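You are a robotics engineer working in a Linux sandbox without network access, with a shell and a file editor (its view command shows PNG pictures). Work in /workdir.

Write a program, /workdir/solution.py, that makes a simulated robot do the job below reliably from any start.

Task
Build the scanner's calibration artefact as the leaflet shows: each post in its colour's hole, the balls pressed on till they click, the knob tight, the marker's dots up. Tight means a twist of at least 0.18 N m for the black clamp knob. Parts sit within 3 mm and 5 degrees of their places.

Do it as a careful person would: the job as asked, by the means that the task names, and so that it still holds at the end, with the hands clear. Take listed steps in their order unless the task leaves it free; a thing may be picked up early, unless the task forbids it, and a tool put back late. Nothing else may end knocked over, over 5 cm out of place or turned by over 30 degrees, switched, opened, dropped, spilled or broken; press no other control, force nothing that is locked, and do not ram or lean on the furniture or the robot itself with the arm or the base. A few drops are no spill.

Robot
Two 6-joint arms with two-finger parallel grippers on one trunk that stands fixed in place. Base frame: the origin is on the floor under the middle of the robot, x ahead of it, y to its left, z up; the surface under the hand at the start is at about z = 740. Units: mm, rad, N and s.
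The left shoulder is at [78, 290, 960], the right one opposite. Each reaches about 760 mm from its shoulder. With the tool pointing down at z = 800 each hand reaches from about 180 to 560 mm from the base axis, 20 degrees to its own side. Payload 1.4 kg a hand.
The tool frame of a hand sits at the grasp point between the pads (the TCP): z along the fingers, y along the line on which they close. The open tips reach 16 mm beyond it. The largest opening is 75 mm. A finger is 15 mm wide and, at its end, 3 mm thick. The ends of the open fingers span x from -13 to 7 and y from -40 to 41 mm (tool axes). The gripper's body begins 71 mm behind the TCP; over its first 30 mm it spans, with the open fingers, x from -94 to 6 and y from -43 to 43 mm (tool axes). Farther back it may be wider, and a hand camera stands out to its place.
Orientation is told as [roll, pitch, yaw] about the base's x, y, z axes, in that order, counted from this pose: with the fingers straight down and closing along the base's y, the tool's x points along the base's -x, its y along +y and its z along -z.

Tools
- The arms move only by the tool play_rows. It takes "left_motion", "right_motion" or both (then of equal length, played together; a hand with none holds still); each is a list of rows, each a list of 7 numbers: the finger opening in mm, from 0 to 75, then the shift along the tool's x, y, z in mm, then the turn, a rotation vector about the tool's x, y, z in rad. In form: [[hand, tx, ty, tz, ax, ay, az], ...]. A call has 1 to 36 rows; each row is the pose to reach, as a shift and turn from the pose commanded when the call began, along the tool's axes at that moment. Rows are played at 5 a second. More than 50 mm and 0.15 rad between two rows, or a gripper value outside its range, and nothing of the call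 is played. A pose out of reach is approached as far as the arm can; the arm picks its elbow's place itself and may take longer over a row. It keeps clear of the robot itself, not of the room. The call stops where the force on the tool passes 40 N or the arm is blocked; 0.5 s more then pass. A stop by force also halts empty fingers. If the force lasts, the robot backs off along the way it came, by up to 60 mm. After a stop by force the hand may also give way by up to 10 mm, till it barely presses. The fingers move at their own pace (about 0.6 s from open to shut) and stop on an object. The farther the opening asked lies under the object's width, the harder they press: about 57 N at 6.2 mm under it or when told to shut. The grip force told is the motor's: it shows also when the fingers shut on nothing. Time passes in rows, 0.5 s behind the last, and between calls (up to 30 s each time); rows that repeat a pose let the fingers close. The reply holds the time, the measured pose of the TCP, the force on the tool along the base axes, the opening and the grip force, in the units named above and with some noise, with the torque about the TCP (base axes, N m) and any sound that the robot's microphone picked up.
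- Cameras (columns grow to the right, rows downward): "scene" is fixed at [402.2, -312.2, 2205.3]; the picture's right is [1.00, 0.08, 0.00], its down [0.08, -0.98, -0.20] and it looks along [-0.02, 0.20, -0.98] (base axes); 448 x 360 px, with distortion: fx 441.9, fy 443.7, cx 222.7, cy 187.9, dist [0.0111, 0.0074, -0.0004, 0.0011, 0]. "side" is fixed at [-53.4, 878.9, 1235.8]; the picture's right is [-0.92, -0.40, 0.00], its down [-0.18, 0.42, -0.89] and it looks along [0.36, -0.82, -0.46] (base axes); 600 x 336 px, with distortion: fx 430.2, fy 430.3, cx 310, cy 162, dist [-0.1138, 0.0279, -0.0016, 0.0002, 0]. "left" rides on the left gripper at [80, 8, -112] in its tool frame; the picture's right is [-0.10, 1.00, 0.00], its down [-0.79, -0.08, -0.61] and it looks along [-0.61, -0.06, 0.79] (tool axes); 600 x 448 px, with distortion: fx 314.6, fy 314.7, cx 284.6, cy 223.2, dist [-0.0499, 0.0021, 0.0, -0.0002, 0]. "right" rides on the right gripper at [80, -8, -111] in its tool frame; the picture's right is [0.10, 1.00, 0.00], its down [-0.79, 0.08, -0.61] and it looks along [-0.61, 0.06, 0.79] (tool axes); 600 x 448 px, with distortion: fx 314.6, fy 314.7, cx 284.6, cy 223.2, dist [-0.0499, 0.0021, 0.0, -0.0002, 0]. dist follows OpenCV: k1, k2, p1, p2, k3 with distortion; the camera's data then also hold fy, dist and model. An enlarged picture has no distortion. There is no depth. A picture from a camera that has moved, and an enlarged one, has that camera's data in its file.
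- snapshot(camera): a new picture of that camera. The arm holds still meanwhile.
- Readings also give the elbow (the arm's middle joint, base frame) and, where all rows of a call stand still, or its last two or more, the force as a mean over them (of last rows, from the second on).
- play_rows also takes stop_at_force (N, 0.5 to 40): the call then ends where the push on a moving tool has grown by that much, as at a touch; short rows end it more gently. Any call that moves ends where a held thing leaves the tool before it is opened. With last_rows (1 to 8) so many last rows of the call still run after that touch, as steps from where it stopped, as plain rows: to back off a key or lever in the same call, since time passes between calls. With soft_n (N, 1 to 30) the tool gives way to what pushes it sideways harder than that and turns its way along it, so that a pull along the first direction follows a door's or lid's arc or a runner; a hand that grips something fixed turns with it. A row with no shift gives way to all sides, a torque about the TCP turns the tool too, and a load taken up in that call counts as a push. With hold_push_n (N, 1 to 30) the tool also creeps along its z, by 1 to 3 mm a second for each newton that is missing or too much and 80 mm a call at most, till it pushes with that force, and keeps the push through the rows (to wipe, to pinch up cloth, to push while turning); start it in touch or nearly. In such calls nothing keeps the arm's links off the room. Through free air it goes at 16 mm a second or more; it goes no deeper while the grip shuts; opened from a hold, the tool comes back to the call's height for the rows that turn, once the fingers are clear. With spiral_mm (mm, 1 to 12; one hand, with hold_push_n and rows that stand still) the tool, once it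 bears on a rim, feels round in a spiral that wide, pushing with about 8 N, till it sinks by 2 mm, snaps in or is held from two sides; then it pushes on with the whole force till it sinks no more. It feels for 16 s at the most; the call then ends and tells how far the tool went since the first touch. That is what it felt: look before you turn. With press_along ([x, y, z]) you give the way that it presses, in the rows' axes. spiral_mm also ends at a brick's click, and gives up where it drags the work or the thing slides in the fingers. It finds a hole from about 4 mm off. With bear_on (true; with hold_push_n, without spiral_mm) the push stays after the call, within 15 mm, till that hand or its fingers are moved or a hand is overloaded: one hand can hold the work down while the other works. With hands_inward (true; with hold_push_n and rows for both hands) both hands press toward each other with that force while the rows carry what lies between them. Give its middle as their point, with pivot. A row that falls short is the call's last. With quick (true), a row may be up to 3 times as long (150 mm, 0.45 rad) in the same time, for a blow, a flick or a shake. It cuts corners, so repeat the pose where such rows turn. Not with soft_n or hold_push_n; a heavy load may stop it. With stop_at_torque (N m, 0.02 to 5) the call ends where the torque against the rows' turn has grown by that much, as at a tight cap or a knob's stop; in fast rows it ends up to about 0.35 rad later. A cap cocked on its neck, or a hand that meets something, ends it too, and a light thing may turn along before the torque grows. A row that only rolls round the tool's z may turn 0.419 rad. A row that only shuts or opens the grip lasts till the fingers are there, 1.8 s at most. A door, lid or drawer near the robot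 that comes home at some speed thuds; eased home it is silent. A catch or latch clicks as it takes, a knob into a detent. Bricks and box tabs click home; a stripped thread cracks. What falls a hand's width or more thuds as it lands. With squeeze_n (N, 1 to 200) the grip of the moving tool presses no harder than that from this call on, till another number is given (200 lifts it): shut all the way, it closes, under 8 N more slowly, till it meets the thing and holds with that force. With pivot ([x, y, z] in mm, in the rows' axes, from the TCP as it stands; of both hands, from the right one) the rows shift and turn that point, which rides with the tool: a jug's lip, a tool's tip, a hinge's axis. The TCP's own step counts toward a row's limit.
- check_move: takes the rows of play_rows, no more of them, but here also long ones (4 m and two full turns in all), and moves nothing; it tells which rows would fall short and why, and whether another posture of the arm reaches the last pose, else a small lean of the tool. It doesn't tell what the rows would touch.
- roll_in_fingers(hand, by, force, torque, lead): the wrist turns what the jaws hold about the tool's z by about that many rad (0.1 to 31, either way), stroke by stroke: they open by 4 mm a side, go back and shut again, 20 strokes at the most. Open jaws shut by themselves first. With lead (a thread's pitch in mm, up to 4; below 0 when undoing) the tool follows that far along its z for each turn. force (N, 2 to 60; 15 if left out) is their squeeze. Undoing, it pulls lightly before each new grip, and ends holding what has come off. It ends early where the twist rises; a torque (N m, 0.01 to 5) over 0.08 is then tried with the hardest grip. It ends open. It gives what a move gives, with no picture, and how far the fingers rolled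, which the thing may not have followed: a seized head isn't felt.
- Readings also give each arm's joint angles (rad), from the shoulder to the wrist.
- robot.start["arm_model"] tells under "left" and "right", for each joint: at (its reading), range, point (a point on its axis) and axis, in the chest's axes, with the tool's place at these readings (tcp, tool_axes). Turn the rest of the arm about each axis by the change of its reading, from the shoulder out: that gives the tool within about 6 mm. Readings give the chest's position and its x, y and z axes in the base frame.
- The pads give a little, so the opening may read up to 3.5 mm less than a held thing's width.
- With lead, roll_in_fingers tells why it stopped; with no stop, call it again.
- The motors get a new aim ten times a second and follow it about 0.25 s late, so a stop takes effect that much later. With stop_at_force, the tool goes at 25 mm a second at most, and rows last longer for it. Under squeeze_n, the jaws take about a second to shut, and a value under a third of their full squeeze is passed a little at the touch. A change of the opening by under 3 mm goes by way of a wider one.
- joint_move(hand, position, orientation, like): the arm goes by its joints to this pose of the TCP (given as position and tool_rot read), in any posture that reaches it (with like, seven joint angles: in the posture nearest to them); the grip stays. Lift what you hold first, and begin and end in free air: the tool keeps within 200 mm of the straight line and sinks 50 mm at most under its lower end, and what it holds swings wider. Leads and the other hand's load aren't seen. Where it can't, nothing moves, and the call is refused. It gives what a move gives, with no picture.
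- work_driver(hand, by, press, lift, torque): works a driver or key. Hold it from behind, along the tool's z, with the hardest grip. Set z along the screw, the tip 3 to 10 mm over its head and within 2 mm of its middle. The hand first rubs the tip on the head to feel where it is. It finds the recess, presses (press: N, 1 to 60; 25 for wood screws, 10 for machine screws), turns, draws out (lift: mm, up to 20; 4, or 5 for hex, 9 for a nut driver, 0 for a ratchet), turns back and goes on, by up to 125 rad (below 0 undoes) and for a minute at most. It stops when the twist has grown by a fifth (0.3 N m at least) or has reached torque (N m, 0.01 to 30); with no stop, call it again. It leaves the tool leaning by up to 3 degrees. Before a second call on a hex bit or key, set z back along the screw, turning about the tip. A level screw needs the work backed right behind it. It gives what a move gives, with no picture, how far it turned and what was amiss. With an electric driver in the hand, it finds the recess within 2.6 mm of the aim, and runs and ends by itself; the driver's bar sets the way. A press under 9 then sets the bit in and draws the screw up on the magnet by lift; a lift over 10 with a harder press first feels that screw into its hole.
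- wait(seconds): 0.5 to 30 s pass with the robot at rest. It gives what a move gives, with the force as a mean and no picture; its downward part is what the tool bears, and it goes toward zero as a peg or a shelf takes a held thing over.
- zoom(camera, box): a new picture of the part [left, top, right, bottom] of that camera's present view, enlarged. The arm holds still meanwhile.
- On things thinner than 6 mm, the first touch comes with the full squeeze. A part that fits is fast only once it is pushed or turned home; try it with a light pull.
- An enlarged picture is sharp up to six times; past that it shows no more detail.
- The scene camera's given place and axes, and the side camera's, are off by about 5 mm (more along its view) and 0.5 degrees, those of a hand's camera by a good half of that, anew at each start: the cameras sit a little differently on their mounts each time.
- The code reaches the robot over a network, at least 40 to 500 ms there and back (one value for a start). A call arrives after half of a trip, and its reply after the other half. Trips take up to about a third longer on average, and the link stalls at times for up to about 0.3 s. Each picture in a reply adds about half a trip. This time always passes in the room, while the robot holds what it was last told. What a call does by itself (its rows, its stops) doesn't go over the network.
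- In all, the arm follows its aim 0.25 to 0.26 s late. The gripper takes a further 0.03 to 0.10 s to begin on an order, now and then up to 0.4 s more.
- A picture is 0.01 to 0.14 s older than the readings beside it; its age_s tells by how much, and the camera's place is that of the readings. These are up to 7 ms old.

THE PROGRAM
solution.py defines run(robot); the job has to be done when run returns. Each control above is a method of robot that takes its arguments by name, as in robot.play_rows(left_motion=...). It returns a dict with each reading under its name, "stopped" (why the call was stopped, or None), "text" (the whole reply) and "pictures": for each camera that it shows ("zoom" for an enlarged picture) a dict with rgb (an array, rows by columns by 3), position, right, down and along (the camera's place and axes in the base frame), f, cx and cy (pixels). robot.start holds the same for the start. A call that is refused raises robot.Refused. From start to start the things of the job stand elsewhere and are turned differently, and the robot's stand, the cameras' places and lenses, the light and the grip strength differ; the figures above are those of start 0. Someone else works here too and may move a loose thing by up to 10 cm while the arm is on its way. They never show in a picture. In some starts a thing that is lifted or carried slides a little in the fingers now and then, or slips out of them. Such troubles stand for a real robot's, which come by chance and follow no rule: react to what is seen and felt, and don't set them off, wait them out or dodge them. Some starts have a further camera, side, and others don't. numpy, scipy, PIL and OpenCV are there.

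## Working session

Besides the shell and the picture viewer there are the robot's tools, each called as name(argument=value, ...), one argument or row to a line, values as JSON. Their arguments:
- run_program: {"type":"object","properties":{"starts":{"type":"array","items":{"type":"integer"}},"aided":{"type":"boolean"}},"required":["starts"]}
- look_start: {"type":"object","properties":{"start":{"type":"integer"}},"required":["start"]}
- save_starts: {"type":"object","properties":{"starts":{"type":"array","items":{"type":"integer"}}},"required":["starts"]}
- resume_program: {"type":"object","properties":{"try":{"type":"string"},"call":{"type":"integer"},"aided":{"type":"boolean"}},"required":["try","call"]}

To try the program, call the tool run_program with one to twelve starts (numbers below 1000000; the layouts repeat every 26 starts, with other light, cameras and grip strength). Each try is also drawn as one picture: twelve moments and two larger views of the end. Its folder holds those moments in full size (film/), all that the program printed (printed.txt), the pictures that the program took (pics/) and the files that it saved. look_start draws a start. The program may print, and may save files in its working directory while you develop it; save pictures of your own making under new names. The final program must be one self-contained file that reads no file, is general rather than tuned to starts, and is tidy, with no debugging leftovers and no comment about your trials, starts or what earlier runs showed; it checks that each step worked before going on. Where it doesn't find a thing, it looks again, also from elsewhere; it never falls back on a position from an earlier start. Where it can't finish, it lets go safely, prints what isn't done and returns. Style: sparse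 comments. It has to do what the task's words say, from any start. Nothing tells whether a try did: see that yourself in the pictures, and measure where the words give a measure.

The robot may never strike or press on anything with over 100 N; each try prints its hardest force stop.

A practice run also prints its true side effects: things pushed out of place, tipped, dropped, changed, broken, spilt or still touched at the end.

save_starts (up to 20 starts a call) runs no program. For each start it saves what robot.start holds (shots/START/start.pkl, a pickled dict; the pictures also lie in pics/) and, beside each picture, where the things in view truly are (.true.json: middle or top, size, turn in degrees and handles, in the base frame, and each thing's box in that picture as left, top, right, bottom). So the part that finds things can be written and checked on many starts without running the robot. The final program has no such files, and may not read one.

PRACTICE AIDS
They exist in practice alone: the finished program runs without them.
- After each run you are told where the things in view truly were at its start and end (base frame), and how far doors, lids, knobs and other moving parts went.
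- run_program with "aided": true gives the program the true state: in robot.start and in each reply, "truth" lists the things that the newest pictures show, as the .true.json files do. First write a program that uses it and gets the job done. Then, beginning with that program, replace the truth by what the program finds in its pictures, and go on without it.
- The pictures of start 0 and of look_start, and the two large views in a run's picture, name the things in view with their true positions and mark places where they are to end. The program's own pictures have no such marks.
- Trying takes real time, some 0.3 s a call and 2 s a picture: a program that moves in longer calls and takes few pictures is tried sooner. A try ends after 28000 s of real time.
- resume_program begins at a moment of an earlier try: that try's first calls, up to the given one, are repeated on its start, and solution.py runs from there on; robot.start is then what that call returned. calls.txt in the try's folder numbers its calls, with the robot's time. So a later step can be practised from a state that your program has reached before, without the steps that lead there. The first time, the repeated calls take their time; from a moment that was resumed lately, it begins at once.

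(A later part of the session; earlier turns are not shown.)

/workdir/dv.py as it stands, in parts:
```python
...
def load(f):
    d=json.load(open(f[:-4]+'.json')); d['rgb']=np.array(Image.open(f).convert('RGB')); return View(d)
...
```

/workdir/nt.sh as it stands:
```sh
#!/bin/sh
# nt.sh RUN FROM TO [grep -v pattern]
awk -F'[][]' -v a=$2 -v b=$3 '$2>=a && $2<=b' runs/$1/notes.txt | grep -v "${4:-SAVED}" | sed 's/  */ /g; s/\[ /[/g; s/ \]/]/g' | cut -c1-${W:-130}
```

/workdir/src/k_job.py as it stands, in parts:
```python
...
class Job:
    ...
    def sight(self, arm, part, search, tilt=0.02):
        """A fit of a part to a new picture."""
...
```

```bash
cd /workdir && cat src/c_cam.py src/f_fit.py; cat src/i_find.py | head -175
```

```text
class View:
    """A picture with its lens; points are given in the camera's own axes."""

    def __init__(self, data):
        self.rgb = np.ascontiguousarray(data["rgb"])
        self.f = np.array([data["f"], data.get("fy", data["f"])], float)
        self.c = np.array([data["cx"], data["cy"]], float)
        self.dist = np.array(data.get("dist", np.zeros(5)), float)
        self.T = pose(data["position"], Rotation.from_matrix(
            np.array([data["right"], data["down"], data["along"]]).T).as_matrix())
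        self.size = np.array(self.rgb.shape[1::-1])

    def pixel(self, P):
        P = np.asarray(P, float)
        n = np.clip(P[..., :2] / np.maximum(P[..., 2:], 1e-3), -2.0, 2.0)
        if self.dist.any():
            k1, k2, p1, p2, k3 = self.dist
            x, y = n[..., 0], n[..., 1]
            r = x * x + y * y
            g = 1 + r * (k1 + r * (k2 + r * k3))
            n = np.stack([x * g + 2 * p1 * x * y + p2 * (r + 2 * x * x),
                          y * g + p1 * (r + 2 * y * y) + 2 * p2 * x * y], -1)
        return n * self.f + self.c

    def ray(self, uv):
        uv = np.asarray(uv, float)
        d = np.concatenate([(uv - self.c) / self.f, np.ones(uv.shape[:-1] + (1,))], -1)
        if self.dist.any():
            for _ in range(6):
                d[..., :2] += (uv - self.pixel(d)) / self.f
        return d

    def inside(self, uv, edge=0.0):
        return ((uv >= edge) & (uv <= self.size - 1 - edge)).all(-1)


# Pictures: colours, and fitting a shape's edges to them.

HUES = {"red": -8.0, "orange": -53.0, "yellow": -76.0, "green": -143.0, "blue": 128.0}
TINTS = {"table": (-0.06, -0.075), "pale": (0.0, 0.0), "beige": (0.06, -0.145), "sky": (-0.135, 0.14)}


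def ramp(x, low, high):
    return np.clip((x - low) / (high - low), 0, 1)


def chroma(rgb):
    L = np.log(rgb.astype(np.float32) + 8)
    return np.stack([L[..., 0] - L[..., 1], L[..., 2] - L[..., 1]], -1)


def colour_cast(rgb):
    """A camera's colour cast, from the pale green of the table."""
    px = rgb.reshape(-1, 3)
    c = chroma(px[(px.min(1) > 70) & (px.max(1) < 245)])
    c = c[(c.sum(1) < -0.07) & (c[:, 0] < 0.06)]
    counts, a, b = np.histogram2d(*c.T, bins=60, range=[[-0.4, 0.2], [-0.45, 0.15]])
    i, j = np.unravel_index(ndimage.gaussian_filter(counts, 1.2).argmax(), counts.shape)
    return np.array([a[i], b[j]]) + 0.005 - TINTS["table"]


def colour_map(rgb, cast, gain, name):
    """How much each pixel looks like the named colour, from 0 to 1."""
    c = chroma(rgb) - cast.astype(np.float32)
    strength, level = np.hypot(c[..., 0], c[..., 1]), gain * rgb.mean(-1)
    if name == "dark":
        return ramp(level, 135, 85) * ramp(strength, 0.5, 0.3)
    if name in TINTS:
        off = np.hypot(c[..., 0] - TINTS[name][0], c[..., 1] - TINTS[name][1])
        glare = ramp(rgb.min(-1), 232, 246) * (name == "pale")
        return np.maximum(ramp(level, 55, 95) * ramp(off, 0.09, 0.035), glare)
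    off = np.abs(wrap(np.degrees(np.arctan2(c[..., 1], c[..., 0])) - HUES[name], 360.0))
    strength = strength + 0.15 * ramp(level, 105, 85) * (name == "blue")
    return ramp(strength, 0.22, 0.6) * ramp(off, 32, 14) * ramp(rgb.max(-1), 15, 35)


def sample(image, uv):
    uv = uv.astype(np.float32)
    return cv2.remap(image, uv[..., 0], uv[..., 1], cv2.INTER_LINEAR, borderMode=cv2.BORDER_REPLICATE)


class Picture(View):
    def __init__(self, data, cast):
        super().__init__(data)
        self.cast, self.gain, self.maps = cast, data.get("gain", 1.0), {}
        self.smooth = cv2.GaussianBlur(self.rgb.astype(np.float32), (0, 0), 0.8)
        self.vivid = self.smooth + 3 * cv2.GaussianBlur(self.smooth - self.smooth.mean(-1, keepdims=True), (0, 0), 0.8)

    def colour(self, name):
        if name not in self.maps:
            self.maps[name] = colour_map(self.smooth, self.cast, self.gain, name).astype(np.float32)
        return self.maps[name]

    def cue(self, name):
        """A map that rises toward the named colour; a white thing in shade is still less green than the table."""
        if name != "pale":
            return self.colour(name)
        if "warm" not in self.maps:
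            warmth = np.clip(chroma(self.smooth)[..., 0] - self.cast[0], -0.1, 0.03) / 0.07
            self.maps["warm"] = np.float32(0.5 * self.colour(name) + warmth)
        return self.maps["warm"]

    def grain(self):
        """Edge direction at each pixel, as a vector at twice its angle, at most 1 long."""
        if "grain" not in self.maps:
            gx, gy = (cv2.Sobel(self.vivid, -1, i, 1 - i) / 8 for i in (1, 0))
            v = np.dstack([(gx * gx - gy * gy).mean(-1), 2 * (gx * gy).mean(-1)])
            floor = (1.5 + 0.015 * self.smooth.mean(-1)) ** 2
            self.maps["grain"] = v / (np.linalg.norm(v, axis=-1) + floor)[..., None]
        return self.maps["grain"]


class Trace:
    """The edges of a shape at pose T (camera axes) as a picture should show them."""

    def __init__(self, picture, shape, T, others, pixels=5.0):
        self.picture = picture
        self.scale = picture.f[0] / max(norm(apply(T, shape.middle)), 60.0)
        P, along, across, sides = shape.edges(inv(T)[:3, 3], max(pixels / self.scale, shape.reach / 40))
        Q = apply(T, P)
        keep = picture.inside(picture.pixel(Q), 4) & (Q[:, 2] > 30)
        for other, S in others:
            back = inv(S)
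            for s in (-1.2, 1.2):
                keep &= other.first_hit(back[:3, 3], apply(back @ T, P + s * across))[0] > 0.99
        self.P, self.sides = P[keep], [side[keep] for side in sides]
        self.uv = picture.pixel(Q[keep])
        tangent = unit(picture.pixel(apply(T, self.P + 0.1 * along[keep])) - self.uv)
        normal = tangent[:, ::-1] * [1, -1]
        sign = ((picture.pixel(apply(T, self.P + 0.1 * across[keep])) - self.uv) * normal).sum(1)
        self.normal = normal * np.sign(sign)[:, None]
        self.outer = self.sides[0] != self.sides[1]

    def colour_terms(self):
        for name in set(self.sides[0]) | set(self.sides[1]):
            sign = (self.sides[1] == name) * 1.0 - (self.sides[0] == name)
            if name and sign.any():
                yield name, sign

    def shifts(self, reach):
        """Score of each shift of the whole trace in the picture, and those shifts."""
        stride = max(1.0, reach / 20)
        axis = np.arange(-reach, reach + 0.1, stride)
        grid = np.stack(np.meshgrid(axis, axis), -1).reshape(-1, 2)
        blur = max(stride, 0.7 * self.scale, 1.0)
        pick = slice(None, None, 1 + len(self.uv) // 160)
        uv, n = self.uv[pick, None] + grid, self.normal[pick]
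        double = np.c_[n[:, 0] ** 2 - n[:, 1] ** 2, 2 * n[:, 0] * n[:, 1]]
        score = (sample(cv2.GaussianBlur(self.picture.grain(), (0, 0), blur), uv) * double[:, None]).sum((0, 2))
        for name, sign in self.colour_terms():
            image = cv2.GaussianBlur(self.picture.cue(name), (0, 0), blur * 0.7)
            d = 1.5 * blur * n[:, None]
            score += 0.7 * sign[pick] @ (sample(image, uv + d) - sample(image, uv - d))
        return score / len(n), grid

    def peaks(self, reach, count=4):
        """Offsets and strengths of the best edges found across each point."""
        t = np.arange(-int(reach) - 4, int(reach) + 5.0)
        uv = self.uv[:, None] + t[:, None] * self.normal[:, None]
        line = sample(self.picture.vivid, uv)
        slope = np.sqrt((((line[:, 2:] - line[:, :-2]) / 2) ** 2).mean(-1))[:, 2:-2]
        hint = np.zeros(slope.shape)
        for name, sign in self.colour_terms():
            m = sample(self.picture.cue(name), uv)
            hint += np.maximum(sign[:, None] * (m[:, 6:] - m[:, :-6]), -1.0 * (name != "pale"))
        floor = 1.0 + 0.012 * line.mean(-1)[:, 3:-3]
        strength = slope / (slope + floor) * np.where(self.outer[:, None], 0.55 + 0.45 * np.clip(hint * 1.5, -1, 1), 0.7)
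        a, b, c = slope[:, :-2], slope[:, 1:-1], slope[:, 2:]
        strength = np.where((b > a) & (b >= c), strength[:, 1:-1], 0)
        offset = t[4:-4] + 0.5 * (a - c) / np.minimum(a - 2 * b + c, -1e-6)
        best = np.argsort(-strength, 1)[:, :count]
        return np.take_along_axis(offset, best, 1).clip(-reach - 1, reach + 1), np.take_along_axis(strength, best, 1)


class Fit:
    """The pose of a shape in a camera's axes, drawn from a guess to the edges in its pictures.

    sigma is the guess's doubt (shift and turn, along the shape's axes, about its middle); others hide it.
    """

    def __init__(self, pictures, shape, guess, sigma, others=(), search=0.0):
        self.pictures, self.shape, self.others = pictures, shape, others
        self.middle = pose(shape.middle)
        self.guess, self.T = guess, guess
        self.prior = np.diag(np.asarray(sigma, float) ** -2) if np.ndim(sigma) == 1 else np.linalg.inv(sigma)
        self.support, self.count, self.info = 0.0, 0, self.prior
        if search:
            self.shift(search)
        for reach in (3.0, 1.5, 0.6, 0.0):
            self.settle(reach)

    def shift(self, search):
        trace = Trace(self.pictures[0], self.shape, self.T, self.others)
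        if len(trace.P) > 8:
            reach = search * trace.scale
            score, grid = trace.shifts(reach)
            d = grid[np.argmax(score - 0.03 * (grid ** 2).sum(1) / reach ** 2)]
            mid = trace.uv.mean(0)
            self.T = pose(R=swing(trace.picture.ray(mid), trace.picture.ray(mid + d))) @ self.T

    def moved(self, x):
        return self.T @ self.middle @ twist(x) @ inv(self.middle)

    def settle(self, reach):
        rows = []
        for picture in self.pictures:
            trace = Trace(picture, self.shape, self.T, self.others)
            if len(trace.P) > 3:
                slopes = [((picture.pixel(apply(self.moved(x), trace.P)) - trace.uv) * trace.normal).sum(1) / x.sum()
                          for x in np.diag([0.01] * 3 + [1e-4] * 3)]
                pixels = max(reach * trace.scale, 2.5)
                rows.append((np.array(slopes).T, *trace.peaks(pixels), np.full(len(trace.P), pixels)))
        if not rows:
            self.support, self.count = 0.0, 0
            return
        J, offset, strength, pixels = (np.concatenate(r) for r in zip(*rows))
        away = gap(self.guess @ self.middle, self.T @ self.middle)
        x, each = np.zeros(6), np.arange(len(J))
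        for share in (0.8, 0.6, 0.45, 0.35, 0.3, 0.3):
            spread = share * pixels
            weight = strength * np.exp(-0.5 * ((offset - (J @ x)[:, None]) / spread[:, None]) ** 2)
            best = weight.argmax(1)
            w = weight[each, best] ** 2 / spread ** 2 * 0.5
            self.info = J.T @ (J * w[:, None]) + self.prior
            x = np.linalg.solve(self.info, J.T @ (w * offset[each, best]) - self.prior @ away)
        self.T = self.moved(x)
        self.support, self.count = float(weight[each, best].mean()), len(J)


# Finding the kit in a picture from above.

def stitch(whole, tiles):
    """One large picture without distortion, from a camera's picture and its enlargements."""
    f = float(np.median([tile.f[0] for tile in tiles]))
    corners = np.vstack([tile.ray([[0, 0], tile.size - 1])[:, :2] * f for tile in tiles])
    low, high = corners.min(0).round(), corners.max(0).round()
    uv = np.dstack(np.meshgrid(np.arange(low[0], high[0]), np.arange(low[1], high[1])))
    rays = np.dstack([uv / f, np.ones(uv.shape[:2])])
    coarse = sample(whole.rgb, whole.pixel(rays)).astype(np.float32)
    total, weights = 1e-3 * coarse, np.full(uv.shape[:2], 1e-3)
    for tile in tiles:
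        at = tile.pixel(rays)
        weight = np.clip(np.minimum(at, tile.size - 1 - at).min(-1), 0, 8)
        part = cv2.remap(tile.rgb, *np.float32(at).transpose(2, 0, 1), cv2.INTER_CUBIC, borderMode=cv2.BORDER_REPLICATE)
        plain = (weight > 0) & (part.max(-1) < 245) & (coarse.max(-1) < 245)
        gain = np.median(coarse[plain].mean(-1) / (part[plain].mean(-1) + 1e-3)) if plain.any() else 1.0
        total, weights = total + part * (gain * weight)[..., None], weights + weight
    rgb = np.float32(total / weights[..., None])
    return dict(rgb=rgb, gain=160 / np.median(rgb[weights > 1]), f=f, cx=-low[0], cy=-low[1],
                position=whole.T[:3, 3], right=whole.T[:3, 0], down=whole.T[:3, 1], along=whole.T[:3, 2])


class Chart:
    """A picture redrawn as a map of the plane at height z; columns are x, rows are y."""

    def __init__(self, picture, z, step):
        self.z, self.step = z, step
        self.xy = np.dstack(np.meshgrid(np.arange(120, 800, step), np.arange(-720, 720, step)))
        P = apply(inv(picture.T), np.dstack([self.xy, np.full(self.xy.shape[:2], z)]))
        uv = picture.pixel(P)
        self.seen = np.float32(picture.inside(uv) & (P[..., 2] > 0))
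        rgb = sample(cv2.GaussianBlur(picture.smooth, (0, 0), 0.3 * step), uv)
        self.flat = Picture(dict(rgb=rgb, gain=picture.gain, f=1, cx=0, cy=0, position=UP,
                                 right=(1, 0, 0), down=(0, 1, 0), along=UP), picture.cast)
        self.grain = cv2.GaussianBlur(self.flat.grain() * self.seen[..., None], (0, 0), 0.7)

    def match(self, shape, T):
        """How well the shape, posed as T above the origin, fits at each point of the map."""
        n = int(np.abs(apply(T, shape.skin)[:, :2]).max() / self.step) + 4
        eye = apply(inv(T), [0, 0, 1e4])
        P, _, across, _ = shape.edges(eye, self.step)
        P, across = apply(T, P), unit((across @ T[:3, :3].T)[:, :2])
        low = P[:, 2] < self.z + 25
        kernel = np.zeros((2 * n + 1, 2 * n + 1, 2), np.float32)
        double = np.c_[across[:, 0] ** 2 - across[:, 1] ** 2, 2 * across[:, 0] * across[:, 1]]
        np.add.at(kernel, tuple((P[low, 1::-1] / self.step + n).round().astype(int).T), double[low] / low.sum())
        heat = sum(cv2.filter2D(self.grain[..., k], -1, kernel[..., k]) for k in (0, 1))
        cells = np.dstack([*np.meshgrid(*[np.arange(-n, n + 1) * self.step] * 2), np.full(kernel.shape[:2], self.z)])
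        names = shape.colours(eye, apply(inv(T), cells.reshape(-1, 3)))[1]
        colours = set(names) - {""}
        for name in colours:
            mask = np.float32(names == name).reshape(kernel.shape[:2])
            rim = cv2.dilate(mask, np.ones((7, 7))) - cv2.dilate(mask, np.ones((3, 3)))
            kernel = mask / mask.sum() - 0.5 * rim / max(rim.sum(), 1)
            heat += cv2.filter2D(self.flat.colour(name) * self.seen, -1, kernel) / len(colours)
        return heat


def likeness(picture, shape, T, others=()):
    """How well the picture shows the shape's colours at pose T (camera axes), where no other thing explains them."""
    uv = picture.pixel(apply(T, shape.skin))
    uv = np.dstack(np.meshgrid(*np.linspace(uv.min(0), uv.max(0), 40).T)).reshape(-1, 2)
    uv = uv[picture.inside(uv)]
    if not len(uv):
        return 0.0
    rays, back = picture.ray(uv), inv(T)
    t, names = shape.colours(back[:3, 3], apply(back, rays))
    news = np.ones(len(uv))
    for other, S in others:
        depth, behind = other.colours(inv(S)[:3, 3], apply(inv(S), rays))
        news[behind == names] = 0.3
        names[depth < t] = ""
    shares = [(sample(picture.colour(name), uv[None])[0] * news)[names == name].mean()
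              for name in set(names) - {""} if (names == name).sum() > 12]
    return float(np.mean(shares)) if shares else 0.0


def ground(things, P, solids=None):
    """Height of whatever lies under the points; solids=1 leaves out what stands up from a plate."""
    z = np.full(len(P), TABLE_Z)
    for thing in things:
        back = inv(thing.T)
        eye = apply(back, [*P[:, :2].mean(0), 1e5])
        for solid in thing.shape.solids[:solids]:
            enter, leave = solid.cut(eye, apply(back, P * [1, 1, 0]) - eye)
            z = np.where(enter < leave, np.maximum(z, 1e5 * (1 - enter)), z)
    return z


def resting(kind, R, xy, supports):
    """The pose of a part, turned by R, with its middle over xy and lying on the supports."""
    shape = SHAPES[kind]
    P = (shape.skin - shape.middle) @ R.T
    foot = np.array([*xy, 0.0])
    if is_round(kind):
        z = ground(supports, foot + circle(np.zeros(3), UP, 5, 5, 8)[0], 1)
        foot[2] = np.median(z)
    else:
        sole = P[P[:, 2] < P[:, 2].min() + 1]
        sole = np.vstack([sole * k for k in (1, 0.85, 0.7, 0.5, 0.3)])
        A = np.c_[sole[:, :2], np.ones(len(sole))]
        a, b, foot[2] = optimize.linprog([0, 0, 1], -A, -ground(supports, sole + foot), bounds=(None, None)).x
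        R = swing(UP, [-a, -b, 1]) @ R
    return pose(foot - P[:, 2].min() * UP - R @ shape.middle, R)


def doubt(T, shift, lift, tilt, spin):
    """Covariance of a pose that is sure to these amounts along and about the room's axes."""
    R = np.kron(np.eye(2), T[:3, :3])
    return R.T @ np.diag(np.square([shift, shift, lift, tilt, tilt, spin])) @ R


def peaks(heat, count, apart):
    heat, found = heat.copy(), []
    for _ in range(count):
        row, column = np.unravel_index(heat.argmax(), heat.shape)
        found.append((row, column))
        cv2.circle(heat, (int(column), int(row)), int(apart), -9.0, -1)
    return found


def find(picture, kind, count, known, rests=None):
    """The likeliest things of a kind in a picture, with their scores; known things hide or carry them."""
    shape, camera = SHAPES[kind], inv(picture.T)
    loose = family(kind) in RESTS
    step, pitch = (1.5, 10) if loose else (3.0, 2)
    others = [(t.shape, camera @ t.T) for t in known]
    supports = [t for t in known if family(t.kind) in ("tray", "base")]
    found = []
    for R in rests or [np.eye(3)]:
        if loose:
            T = resting(kind, R, (0, 0), [])
            z = 4 + (apply(T, shape.middle)[2] if is_round(kind) else apply(T, shape.skin)[:, 2].max())
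        else:
            T = pose([0, 0, TABLE_Z + PLATE * (kind == "base")])
            z = apply(T, shape.middle)[2]
        span = {"base": (0, 360), "tray": (-30, 30), "leaflet": (-30, 30)}.get(family(kind), (0, 180))
        yaws = np.radians(np.arange(*span, pitch + (kind == "base")))
        if is_round(kind) and abs(R[2, 2]) > 0.99:
            yaws = yaws[:1]
        chart = Chart(picture, z, step)
        heat, best = np.full(chart.seen.shape, -9.0, np.float32), np.zeros(chart.seen.shape)
        for yaw in yaws:
            here = chart.match(shape, pose(R=rz(yaw)) @ T)
            best[here > heat], heat = yaw, np.maximum(heat, here)
        if loose:
            P = np.dstack([chart.xy, np.full(heat.shape, z)]).reshape(-1, 3)
            for t in known:
                if t.kind == "leaflet":
                    back = inv(t.T)
                    heat[np.isfinite(t.shape.first_hit(apply(back, picture.T[:3, 3]), apply(back, P))[0]).reshape(heat.shape)] = -9
        for cell in peaks(heat, count + (6 if loose else 1), 20 / step):
            flips = (0, np.pi) if loose and len(yaws) > 1 and abs(R[2, 2]) < 0.99 else (0,)
            tall = family(kind) == "post" and len(yaws) == 1
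            slant = (picture.T[:2, 3] - chart.xy[cell]) / (picture.T[2, 3] - z)
            for flip, rise in itertools.product(flips, (-20, 0, 20) if tall else (0,)):
                turned, xy = rz(best[cell] + flip) @ R, chart.xy[cell] + rise * slant
                S = resting(kind, turned, xy, supports) if loose else pose([*xy, T[2, 3]], turned)
                for search in (8 if tall else 4, 0):
                    fit = Fit([picture], shape, camera @ S, doubt(S, 8, 0.5, 0.01, 0.15), others, search)
                    S = picture.T @ fit.T
                    if loose:
                        S = resting(kind, rz(turn_of(S[:3, :3] @ turned.T)[2]) @ turned, apply(S, shape.middle)[:2], supports)
                odds = 1.0 if R[2, 2] > 0.99 or family(kind) == "post" else 0.75
                found.append((odds * fit.support * likeness(picture, shape, fit.T, others), Thing(kind, S)))
    kept = []
    for score, thing in sorted(found, key=lambda f: -f[0]):
        if all(norm(thing.middle - t.middle) > 16 for _, t in kept):
            kept.append((score, thing))
    return kept
```

```bash
cd /workdir
cat g1.py; python3 g1.py 026 | head -60; cat pk.py; sed -n 1,60p mock.py
```

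```text
import re,sys,glob,numpy as np
np.set_printoptions(precision=1,suppress=True,linewidth=200)
rows=[]
for f in sorted(glob.glob(f'runs/{sys.argv[1]}_*/notes.txt')):
    L=open(f).read().split('\n'); kind=None
    for i,l in enumerate(L):
        w=l.split()
        if len(w)<2: continue
        if w[1]=='sight': c=int(w[0][1:-1]); kind=l.split('sight ')[1].split(' 0.')[0]; d=[float(x) for x in re.findall(r'-?[\d.]+',l.split('[')[2])]
        if w[1]=='plan': lean=re.findall(r'(-?\d+)\)$',l)
        if w[1]=='shut':
            v=[float(x) for x in re.findall(r'-?[\d.]+',l.split('shut')[1])]; ok='TROUBLE' not in L[i+1]
            rows.append((f.split('start')[1].split('/')[0],c,kind.split()[-1],int(w[0][1:-1])-c-ok,ok,v,d,lean))
for k in ('block','knob','marker','post','ball'):
    R=[r for r in rows if r[2]==k and r[4]]; V=np.array([r[5] for r in R]); D=np.array([r[6] for r in R])
    print(k,len(R),'of',sum(r[2]==k for r in rows),'iters',np.bincount([r[3] for r in R]),'mean',V.mean(0),'sd',V.std(0),'second look shift',D.mean(0),D.std(0))
print([(r[0],r[1],r[2][:2],r[7][0] if r[7] else None) for r in rows if not r[4]])
block 45 of 49 iters [ 1 12  5  7  3 17] mean [44.7 -0.1  0.9 -0.6  0.7 -0.2 -0.4] sd [7.8 1.9 2.3 1.3 1.6 0.8 0.9] second look shift [-0.6 -0.1 -0.1] [1.2 1.7 0.8]
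knob 6 of 6 iters [1 2 0 0 0 3] mean [24.8 -0.5  0.   0.3  0.5 -0.8  0. ] sd [0.2 1.7 1.  1.6 0.6 0.5 0.2] second look shift [-0.9 -0.7  0.7] [0.7 1.3 0.7]
marker 28 of 48 iters [2 9 5 2 2 8] mean [43.2  0.   0.2  0.7  0.1  0.   0.1] sd [0.3 1.5 1.4 2.8 1.  0.6 0.6] second look shift [ 0.1 -0.   0.1] [1.2 1.6 0.6]
post 38 of 50 iters [ 2 12 11  8  3  2] mean [14.6  0.  -0.1  0.1  0.1  0.4 -0.3] sd [0.2 1.5 0.8 2.4 0.7 0.8 1.5] second look shift [-1.1  0.   1.6] [1.6 2.5 1.1]
ball 16 of 25 iters [2 2 1 3 4 4] mean [29.9 -0.5  0.3 -0.5  0.1 -0.2 -0.3] sd [0.2 1.7 0.9 2.3 1.1 0.6 0.7] second look shift [-0.6  0.2 -0.2] [0.9 1.6 0.5]
[('0', 568, 'ma', '-36'), ('0', 585, 'ma', '-34'), ('0', 602, 'ma', '-34'), ('0', 619, 'ma', '-34'), ('0', 662, 'ma', '-36'), ('0', 703, 'ma', '-48'), ('0', 890, 'po', '12'), ('0', 908, 'po', '18'), ('0', 924, 'po', '19'), ('0', 942, 'po', '12'), ('0', 960, 'po', '13'), ('0', 974, 'po', '11'), ('1', 211, 'bl', '24'), ('1', 229, 'bl', '17'), ('1', 650, 'ma', '6'), ('14', 561, 'ma', '12'), ('14', 607, 'ma', '48'), ('14', 627, 'ma', '49'), ('14', 647, 'ma', '49'), ('14', 669, 'ma', '48'), ('14', 691, 'ma', '55'), ('14', 711, 'ma', '14'), ('18', 424, 'ma', '23'), ('18', 767, 'po', '24'), ('18', 930, 'po', '2'), ('2', 430, 'bl', '29'), ('2', 1207, 'po', '30'), ('2', 1296, 'po', '25'), ('2', 1314, 'po', '30'), ('2', 1330, 'po', '24'), ('5', 481, 'ma', '12'), ('5', 501, 'ma', '13'), ('5', 521, 'ma', '13'), ('5', 541, 'ma', '12'), ('5', 563, 'ma', '-5'), ('5', 1148, 'ba', '18'), ('5', 1223, 'ba', '18'), ('9', 123, 'bl', '6'), ('9', 1327, 'ba', '30'), ('9', 1349, 'ba', '36'), ('9', 1371, 'ba', '36'), ('9', 1395, 'ba', '36'), ('9', 1415, 'ba', '30'), ('9', 1438, 'ba', '36'), ('9', 1462, 'ba', '35')]
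import re,sys,glob,collections
import numpy as np
S=collections.defaultdict(list)
for f in sorted(glob.glob(f'/workdir/runs/{sys.argv[1]}_*/notes.txt')):
    st=f.split('start')[1].split('/')[0]; cur=None; looks=0
    for l in open(f):
        w=l.split()
        if len(w)<2: continue
        if w[1]=='STEP': cur=[]; S[w[4] if w[4] in('block','post') else w[3]].append((st,int(w[2]),cur)); looks=0
        if cur is None: continue
        if w[1]=='aim': looks+=1
        if w[1]=='pecked': cur.append(f'{looks}'); looks=0
        if w[1]=='touch': cur[-1]+='x'
        if w[1]=='IN' : cur[-1:]=[''.join(cur[-1:])+('' if w[-1]=='True' else '?')]
        if w[1]=='TROUBLE': cur.append('T'); looks=0
        if w[1]=='put': cur.append('R')
for k,v in S.items(): print(k,' | '.join(f"{s}.{i}:"+re.sub(r'(T,){2,}T?',lambda m:'T*%d,'%m.group(0).count('T'),','.join(c)) for s,i,c in v))
# offline smoke test: ideal kinematics, fits return their guess
import sys,os,types,pickle,json,time
src=open('/workdir/solution.py').read(); os.makedirs('/tmp/mock',exist_ok=True)
n=int(sys.argv[1]); ST=pickle.load(open(f'/workdir/shots/{n}/start.pkl','rb')); FOUND=pickle.load(open(f'/workdir/sv/found{n}.pkl','rb')); os.chdir('/tmp/mock')
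exec(compile(src,'solution.py','exec'))
class Fit:
    def __init__(s,pictures,shape,guess,sigma,others=(),search=0.0): s.pictures,s.shape,s.others,s.T,s.support=pictures,shape,others,guess,0.7
def wide_fit(p,shape,guess,others,*a): return Fit([p],shape,guess,0,others)
def survey(self):
    F=[Thing(k,T) for k,T in FOUND]; self.fixed,self.base,self.loose=F[:3],F[3],F[4:]; DEV['job']=self
Job.survey=survey
Step.holds=lambda *a:True
edge_votes=colour_votes=lambda f,w:np.zeros(len(w))
class R:
    class Refused(Exception): pass
    start=ST
    def __init__(s):
        s.cmd={h:read_pose(ST,h) for h in HANDS}; s.q={h:ik(h,s.cmd[h])[0] for h in HANDS}; s.w={h:75. for h in HANDS}; s.strokes=0; s.rows=0
        s.mount={h:inv(s.cmd[h])@View(ST['pictures'][h]).T for h in HANDS}
    def reply(s,stopped=None,text=''):
        r=dict(stopped=stopped,text=text,time_s=0)
        for h in HANDS:
            T=fk(h,s.q[h]); r.update({h+'_position':T[:3,3],h+'_tool_rot':Rotation.from_matrix(T[:3,:3]@DOWN).as_euler('xyz'),h+'_grip_width':s.w[h],h+'_joint angles':np.insert(s.q[h],2,0),h+'_force':np.zeros(3),h+'_torque':np.zeros(3)})
        return r
    def play_rows(s,left_motion=None,right_motion=None,**o):
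        h='left' if left_motion else 'right'; rows=left_motion or right_motion; assert len(rows)<=36; A=s.cmd[h]; job=DEV.get('job'); text=''; stop=None; s.rows+=len(rows)+2.5
        for row in rows:
            T=A@twist(np.array(row[1:])); d=gap(s.cmd[h],T); assert norm(d[:3])<50 and norm(d[3:])<.15 and 0<=row[0]<=75; s.cmd[h]=T; q,m=ik(h,T); assert m>-.05,(m,q)
            s.q[h]=np.clip(s.q[h],q-DROOP-STICK,q-DROOP+STICK)
        s.w[h]=rows[-1][0]
        if s.w[h]==0:
            p=job.placed or min(job.loose,key=lambda t:t.shape.distance(apply(inv(t.T),fk(h,s.q[h])[:3,3]))); s.w[h]=part_width(p.kind)-1
            if job.held: s.w[h]=part_width(job.held.kind)-1
        f=sys._getframe(3).f_code.co_name
        if f=='push': text='heard: snap'
        if 'stop_at_torque' in o:
            s.strokes+=1
            if s.strokes>4: stop='the torque grew'; s.cmd[h]=A; s.q[h]=ik(h,A)[0]
        return s.reply(stop,text)
    def pic(s,h):
        T=fk(h,s.q[h])@s.mount[h]; return dict(ST['pictures'][h],position=T[:3,3],right=T[:3,0],down=T[:3,1],along=T[:3,2])
    def snapshot(s,camera): return dict(pictures={camera:s.pic(camera)},text='')
    def zoom(s,camera,box): return dict(pictures={'zoom':s.pic(camera)},text='')
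t=time.time(); r=R(); run(r); print(DEV['robot'].n,'calls',r.rows/5,'s', round(time.time()-t),'cpu')
```

```bash
cd /workdir && ls runs/026_start0 | head -40; cat shots/0/pics/*scene*.true.json | python3 -c "
import json,sys
d=json.load(sys.stdin)
for t in (d if isinstance(d,list) else d.get('things',d)): print(str(t)[:420])
" | head -24
```

```text
cal.pkl
calls.txt
done0.pkl
done1.pkl
done2.pkl
done3.pkl
film
film.png
log.pkl
notes.txt
pics
printed.txt
solution.py
trouble107.pkl
trouble130.pkl
trouble36.pkl
trouble573.pkl
trouble590.pkl
trouble607.pkl
trouble624.pkl
trouble667.pkl
trouble708.pkl
trouble747.pkl
trouble803.pkl
trouble895.pkl
trouble913.pkl
trouble929.pkl
trouble947.pkl
trouble965.pkl
trouble979.pkl
{'name': 'artefact base', 'centre': [386.0, 62.0, 775.0], 'size': [240.0, 160.0, 70.0], 'yaw': -94.0, 'tilt': 0, 'foot_top_z': [740.0, 810.0], 'box': [203, 131, 258, 205]}
{'name': 'long post', 'centre': [440.0, 364.0, 796.0], 'size': [16.0, 16.0, 96.0], 'yaw': -84.0, 'tilt': 0, 'foot_top_z': [748.0, 844.0], 'box': [249, 71, 255, 84]}
{'name': 'medium post', 'centre': [432.0, 439.0, 785.0], 'size': [16.0, 16.0, 74.0], 'yaw': -84.0, 'tilt': 0, 'foot_top_z': [748.0, 822.0], 'box': [249, 53, 254, 65]}
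{'name': 'short post', 'centre': [223.0, 191.0, 766.0], 'size': [16.0, 16.0, 52.0], 'yaw': -167.0, 'tilt': 0, 'foot_top_z': [740.0, 792.0], 'box': [182, 120, 187, 128]}
{'name': 'medium post', 'centre': [449.0, 290.0, 785.0], 'size': [16.0, 16.0, 74.0], 'yaw': -84.0, 'tilt': 0, 'foot_top_z': [748.0, 822.0], 'box': [250, 94, 255, 105]}
{'name': 'short post', 'centre': [327.0, 467.0, 774.0], 'size': [16.0, 16.0, 52.0], 'yaw': -66.0, 'tilt': 0, 'foot_top_z': [748.0, 800.0], 'box': [219, 46, 224, 56]}
{'name': 'large step block', 'centre': [233.0, 290.0, 754.0], 'size': [88.0, 54.0, 12.0], 'yaw': -177.0, 'tilt': 0, 'foot_top_z': [748.0, 760.0], 'box': [177, 90, 199, 107]}
{'name': 'medium step block', 'centre': [200.0, 42.0, 746.0], 'size': [72.0, 44.0, 12.0], 'yaw': -179.0, 'tilt': 0, 'foot_top_z': [740.0, 752.0], 'box': [163, 160, 185, 175]}
{'name': 'small step block', 'centre': [526.0, -32.0, 746.0], 'size': [56.0, 34.0, 12.0], 'yaw': 35.0, 'tilt': 0, 'foot_top_z': [740.0, 752.0], 'box': [259, 189, 278, 205]}
{'name': 'dot marker block', 'centre': [316.0, -246.0, 759.0], 'size': [44.0, 44.0, 22.0], 'yaw': 48.0, 'tilt': 0, 'foot_top_z': [748.0, 770.0], 'box': [190, 246, 209, 266]}
{'name': 'reference ball', 'centre': [243.0, -312.0, 766.0], 'size': [31.0, 32.0, 36.0], 'yaw': -28.0, 'tilt': 0, 'foot_top_z': [748.0, 784.0], 'box': [169, 270, 179, 280]}
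{'name': 'reference ball', 'centre': [197.0, -41.0, 758.0], 'size': [31.0, 32.0, 36.0], 'yaw': 32.0, 'tilt': 0, 'foot_top_z': [740.0, 776.0], 'box': [164, 186, 174, 195]}
{'name': 'reference ball', 'centre': [481.0, -424.0, 758.0], 'size': [31.0, 32.0, 36.0], 'yaw': -63.0, 'tilt': 0, 'foot_top_z': [740.0, 776.0], 'box': [241, 312, 252, 323]}
{'name': 'reference ball', 'centre': [417.0, -293.0, 766.0], 'size': [31.0, 32.0, 36.0], 'yaw': -23.0, 'tilt': 0, 'foot_top_z': [748.0, 784.0], 'box': [224, 268, 234, 278]}
{'name': 'reference ball', 'centre': [435.0, -109.0, 758.0], 'size': [31.0, 32.0, 36.0], 'yaw': -29.0, 'tilt': 0, 'foot_top_z': [740.0, 776.0], 'box': [234, 212, 244, 221]}
{'name': 'black clamp knob', 'centre': [212.0, 139.0, 752.0], 'size': [26.0, 26.0, 25.0], 'yaw': -172.0, 'tilt': 0, 'foot_top_z': [740.0, 765.0], 'box': [176, 135, 184, 144]}
```

```bash
cd /workdir && grep -h "found marker" runs/026_start0/notes.txt | cut -c1-200; W=170 ./nt.sh 026_start0 545 592; echo; W=170 ./nt.sh 026_start9 1310 1352
```

```text
[11] found marker [(0.49, [321.0, -250.0, 758.0], 1), (0.11, [351.0, -3.0, 780.0], -1)]
[121] found marker [(0.47, [321.0, -250.0, 758.0], -1), (0.14, [441.0, -29.0, 796.0], 0)]
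[144] found marker [(0.47, [321.0, -250.0, 758.0], -1), (0.14, [413.0, 6.0, 796.0], 0)]
[761] found marker [(0.19, [364.0, 124.0, 774.0], -1), (0.13, [362.0, -9.0, 791.0], 0)]
[770] found marker [(0.2, [364.0, 124.0, 774.0], -1), (0.13, [362.0, -9.0, 791.0], 0)]
[773] found marker [(0.15, [124.0, 643.0, 751.0], -1), (0.14, [124.0, 612.0, 751.0], -1)]
[775] found marker [(0.05, [739.0, 234.0, 751.0], 1), (0.04, [588.0, 262.0, 751.0], -1)]
[777] found marker [(0.2, [368.0, 137.0, 785.0], 0), (0.16, [342.0, 14.0, 780.0], -1)]
[779] found marker [(0.31, [358.0, 29.0, 790.0], 0), (0.14, [346.0, -10.0, 780.0], -1)]
[784] found marker [(0.15, [738.0, -109.0, 762.0], 0), (0.1, [630.0, -154.0, 762.0], 0)]
[786] found marker [(0.04, [587.0, -715.0, 762.0], 0), (0.04, [636.0, -681.0, 751.0], -1)]
[788] found marker [(0.14, [338.0, -15.0, 780.0], -1), (0.1, [360.0, 112.0, 774.0], -1)]
[790] found marker [(0.17, [351.0, -16.0, 780.0], -1), (0.17, [657.0, -150.0, 762.0], 0)]
[817] found marker [(0.19, [364.0, 124.0, 774.0], -1), (0.13, [362.0, -9.0, 791.0], 0)]
[826] found marker [(0.19, [364.0, 124.0, 774.0], -1), (0.13, [362.0, -9.0, 791.0], 0)]
[829] found marker [(0.16, [124.0, 643.0, 751.0], -1), (0.15, [135.0, 625.0, 762.0], 0)]
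[831] found marker [(0.05, [628.0, 267.0, 751.0], -1), (0.05, [740.0, 234.0, 751.0], 1)]
[833] found marker [(0.22, [363.0, 139.0, 785.0], 0), (0.14, [342.0, 13.0, 780.0], 1)]
[835] found marker [(0.09, [345.0, -12.0, 780.0], -1), (0.07, [356.0, 10.0, 780.0], -1)]
[840] found marker [(0.08, [617.0, -153.0, 762.0], 0), (0.07, [233.0, -326.0, 758.0], -1)]
[842] found marker [(0.05, [570.0, -705.0, 762.0], 0), (0.03, [634.0, -692.0, 751.0], -1)]
[844] found marker [(0.16, [339.0, -14.0, 780.0], -1), (0.07, [365.0, 123.0, 774.0], -1)]
[846] found marker [(0.18, [662.0, -151.0, 762.0], 0), (0.17, [642.0, -153.0, 762.0], 0)]
[546] shut 43.10 [-0.06 -0.42 -0.91 -0.34 -0.2 0.37]
[548] CREPT [-0.37 0.22 0.05]
[548] held 0.79 [-0.12 0.24 -0.43 0. -0.5 -0.31]
[551] CREPT [-0.63 0.27 1.07]
[551] held 0.53 [0.06 0.03 -0.1 0.04 -1.09 0.02]
[553] put down [387.22 127.22 785.06] -0.00 [0. 0. 0.] 2.13
[556] plan marker 1.00 13.03 left False (array([396., 139., 785.]), -36)
[561] CREPT [0.53 0.21 -0.08]
[561] sight marker 0.75 [-0.6 -0.92 -3.12] [0.91 0.78 0.3]
[568] sight marker 0.82 [-2.54 -1.4 -0.04] [1.11 -1.74 -0.63]
[573] shut 62.70 [-1.9 6.3 13.52 1.53 -0.13 -0.23]
[573] TROUBLE Trouble('the fingers missed the marker') [([391.0, 139.0, 784.0], -41.0, 90)]
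[576] plan marker 1.00 16.76 left False (array([393., 136., 782.]), -34)
[578] CREPT [0.24 0.45 -0.28]
[578] sight marker 0.73 [2.12 1.62 -0.87] [-1.27 0.96 0.37]
[585] sight marker 0.79 [-2.67 -2.25 0.93] [0.91 -1.06 -0.43]
[590] shut 62.10 [-1.34 3.91 12.88 3.73 0.21 1.44]
[590] TROUBLE Trouble('the fingers missed the marker') [([391.0, 139.0, 784.0], -39.0, 90)]

[1314] STEP 10 ball 48.70 min
[1314] plan ball 1.00 1.29 left True (array([504., -96., 760.]), 30)
[1317] CREPT [0.81 -0.17 0.06]
[1317] sight ball 0.59 [1.95 -3.07 2.05] [-0.04 0.22 0.]
[1319] CREPT [0.66 0.06 -0.4]
[1319] sight ball 0.55 [-0.95 -1.3 0.96] [-0.22 0.2 0.05]
[1319] collar 5.87 [0.11 -0.91 -0.4] [([494.0, -100.0, 758.0], 97.0, 0)]
[1321] CREPT [0.64 -0.06 0.45]
[1321] sight ball 0.47 [-0.75 -0.55 0.72] [-0.52 0.05 0.13]
[1321] collar 2.23 [0.72 -0.41 -0.55] [([494.0, -100.0, 758.0], 97.0, 0)]
[1323] CREPT [1.15 -0.45 -0.2]
[1323] sight ball 0.60 [-2.26 -2.73 0.5] [0.01 -0.28 0.02]
[1323] collar -18.46 [0.49 -0.73 -0.48] [([494.0, -100.0, 758.0], 97.0, 0)]
[1327] CREPT [0.86 -0.2 -0.5]
[1327] sight ball 0.56 [-0.72 -0.97 -0.44] [-0.56 0.16 0.02]
[1332] shut 49.80 [-8.26 -0.42 -6.24 -0.15 -1.31 -0.07]
[1332] TROUBLE Trouble('the fingers missed the ball') [([566.0, -226.0, 766.0], -147.0, 0), ([368.0, -220.0, 766.0], -81.0, 0), ([661.0, -357.0, 758.0], 163.0, 0), ([494.
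[1335] plan ball 1.00 2.26 left True (array([377., -215., 770.]), 36)
[1337] CREPT [0.87 0.28 -0.]
[1337] sight ball 0.74 [3.38 -4.82 2.94] [-0.23 0.42 0.]
[1339] CREPT [0.78 0.26 -0.28]
[1339] sight ball 0.66 [-1.69 -0.06 0.15] [0.12 0.27 -0.14]
[1339] collar 5.21 [-0.48 0.82 -0.31] [([368.0, -220.0, 766.0], -81.0, 0)]
[1341] CREPT [1.43 -0.46 -0.21]
[1341] sight ball 0.63 [-4.41 -2.04 0.76] [0.06 -0.8 0.29]
[1341] collar 5.68 [0.13 -0.98 -0.15] [([368.0, -220.0, 766.0], -81.0, 0)]
[1343] CREPT [0.72 0.19 -0.28]
[1343] sight ball 0.66 [-2.27 -1.5 0.2] [-0.4 0.39 0.1]
[1343] collar 5.75 [0.18 -0.8 -0.58] [([368.0, -220.0, 766.0], -81.0, 0)]
[1349] CREPT [1.04 -0.3 -0.38]
[1349] sight ball 0.61 [-4.04 -1.52 0.08] [0.2 0.76 -0.]
```

```bash
cd /workdir && for s in 3 10 13; do echo == $s; grep -n "TROUBLE\|FAILED\|STEP" runs/026_start$s/notes.txt | sed 's/\[(\[.*//; s/^[0-9]*://' | cut -c1-90 | tr '\n' ';' | sed 's/TROUBLE//g; s/Trouble//g; s/the //g'; echo; done
```

```text
== 3
[31] STEP 0 grey block 4.60 min;[101] STEP 1 orange block 7.10 min;[153] STEP 2 green block 8.90 min;[206] STEP 3 knob 10.60 min;[536] FAILED 3 StepCap();[540] STEP 4 marker 21.00 min;[548]  Lost('marker is not between fingers') ;[663] STEP 5 red post 26.70 min;[738] STEP 6 red post 29.40 min;[747]  ('arm fell short') ;[759]  Lost('red post is not between fingers') ;[784]  Lost('red post is not between fingers') ;[811]  Lost('red post is not between fingers') ;[836]  Lost('red post is not between fingers') ;[861]  Lost('red post is not between fingers') ;[886]  ('arm fell short') ;[895]  Lost('red post is not where it was') ;[953]  Lost('red post is not where it was') ;[1010]  Lost('red post is not where it was') ;[1068] FAILED 6 StepCap();[1073] STEP 7 yellow post 54.10 min;
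== 10
[28] STEP 0 grey block 4.00 min;[137] STEP 1 orange block 8.30 min;[142]  Lost('no grip takes orange block to its place') ;[160]  Lost('no grip takes orange block to its place') ;[178]  Lost('no grip takes orange block to its place') ;[196]  Lost('no grip takes orange block to its place') ;[214]  Lost('no grip takes orange block to its place') ;[232]  Lost('no grip takes orange block to its place') ;[250]  Lost('no grip takes orange block to its place') ;[268]  Lost('no grip takes orange block to its place') ;[286]  Lost('no grip takes orange block to its place') ;[304]  Lost('no grip takes orange block to its place') ;[322]  Lost('no grip takes orange block to its place') ;[340]  Lost('no grip takes orange block to its place') ;[358]  Lost('no grip takes orange block to its place') ;[376]  Lost('no grip takes orange block to its place') ;[394]  Lost('no grip takes orange block to its place') ;[412]  Lost('no grip takes orange block to its place') ;[430]  Lost('no grip takes orange block to its place') ;[448]  Lost('no grip takes orange block to its place') ;[466]  Lost('no grip takes orange block to its place') ;[467] FAILED 1 StepCap();[472] STEP 4 marker 47.10 min;[524] STEP 5 red post 48.80 min;[569] STEP 6 red post 50.40 min;[584]  Lost('red post is not between fingers') ;[614]  Lost('red post is not between fingers') ;
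== 13
[28] STEP 0 grey block 4.60 min;[111] STEP 1 orange block 7.70 min;[159] STEP 2 green block 9.40 min;[240] STEP 3 knob 12.60 min;[570] FAILED 3 StepCap();[575] STEP 4 marker 24.10 min;[624] STEP 5 red post 25.80 min;[689] STEP 6 red post 28.20 min;[782] STEP 7 yellow post 31.30 min;[792]  Lost('yellow post is not between fingers') ;[937] STEP 8 yellow post 38.00 min;[953]  Lost('yellow post is not between fingers') ;[994]  Lost('base is not where it was') ;[1034] STEP 9 blue post 43.50 min;[1098] STEP 10 ball 45.70 min;[1142] STEP 11 ball 47.20 min;[1183] STEP 12 ball 48.80 min;[1233] STEP 13 ball 50.70 min;[1284] STEP 14 ball 52.50 min;
```

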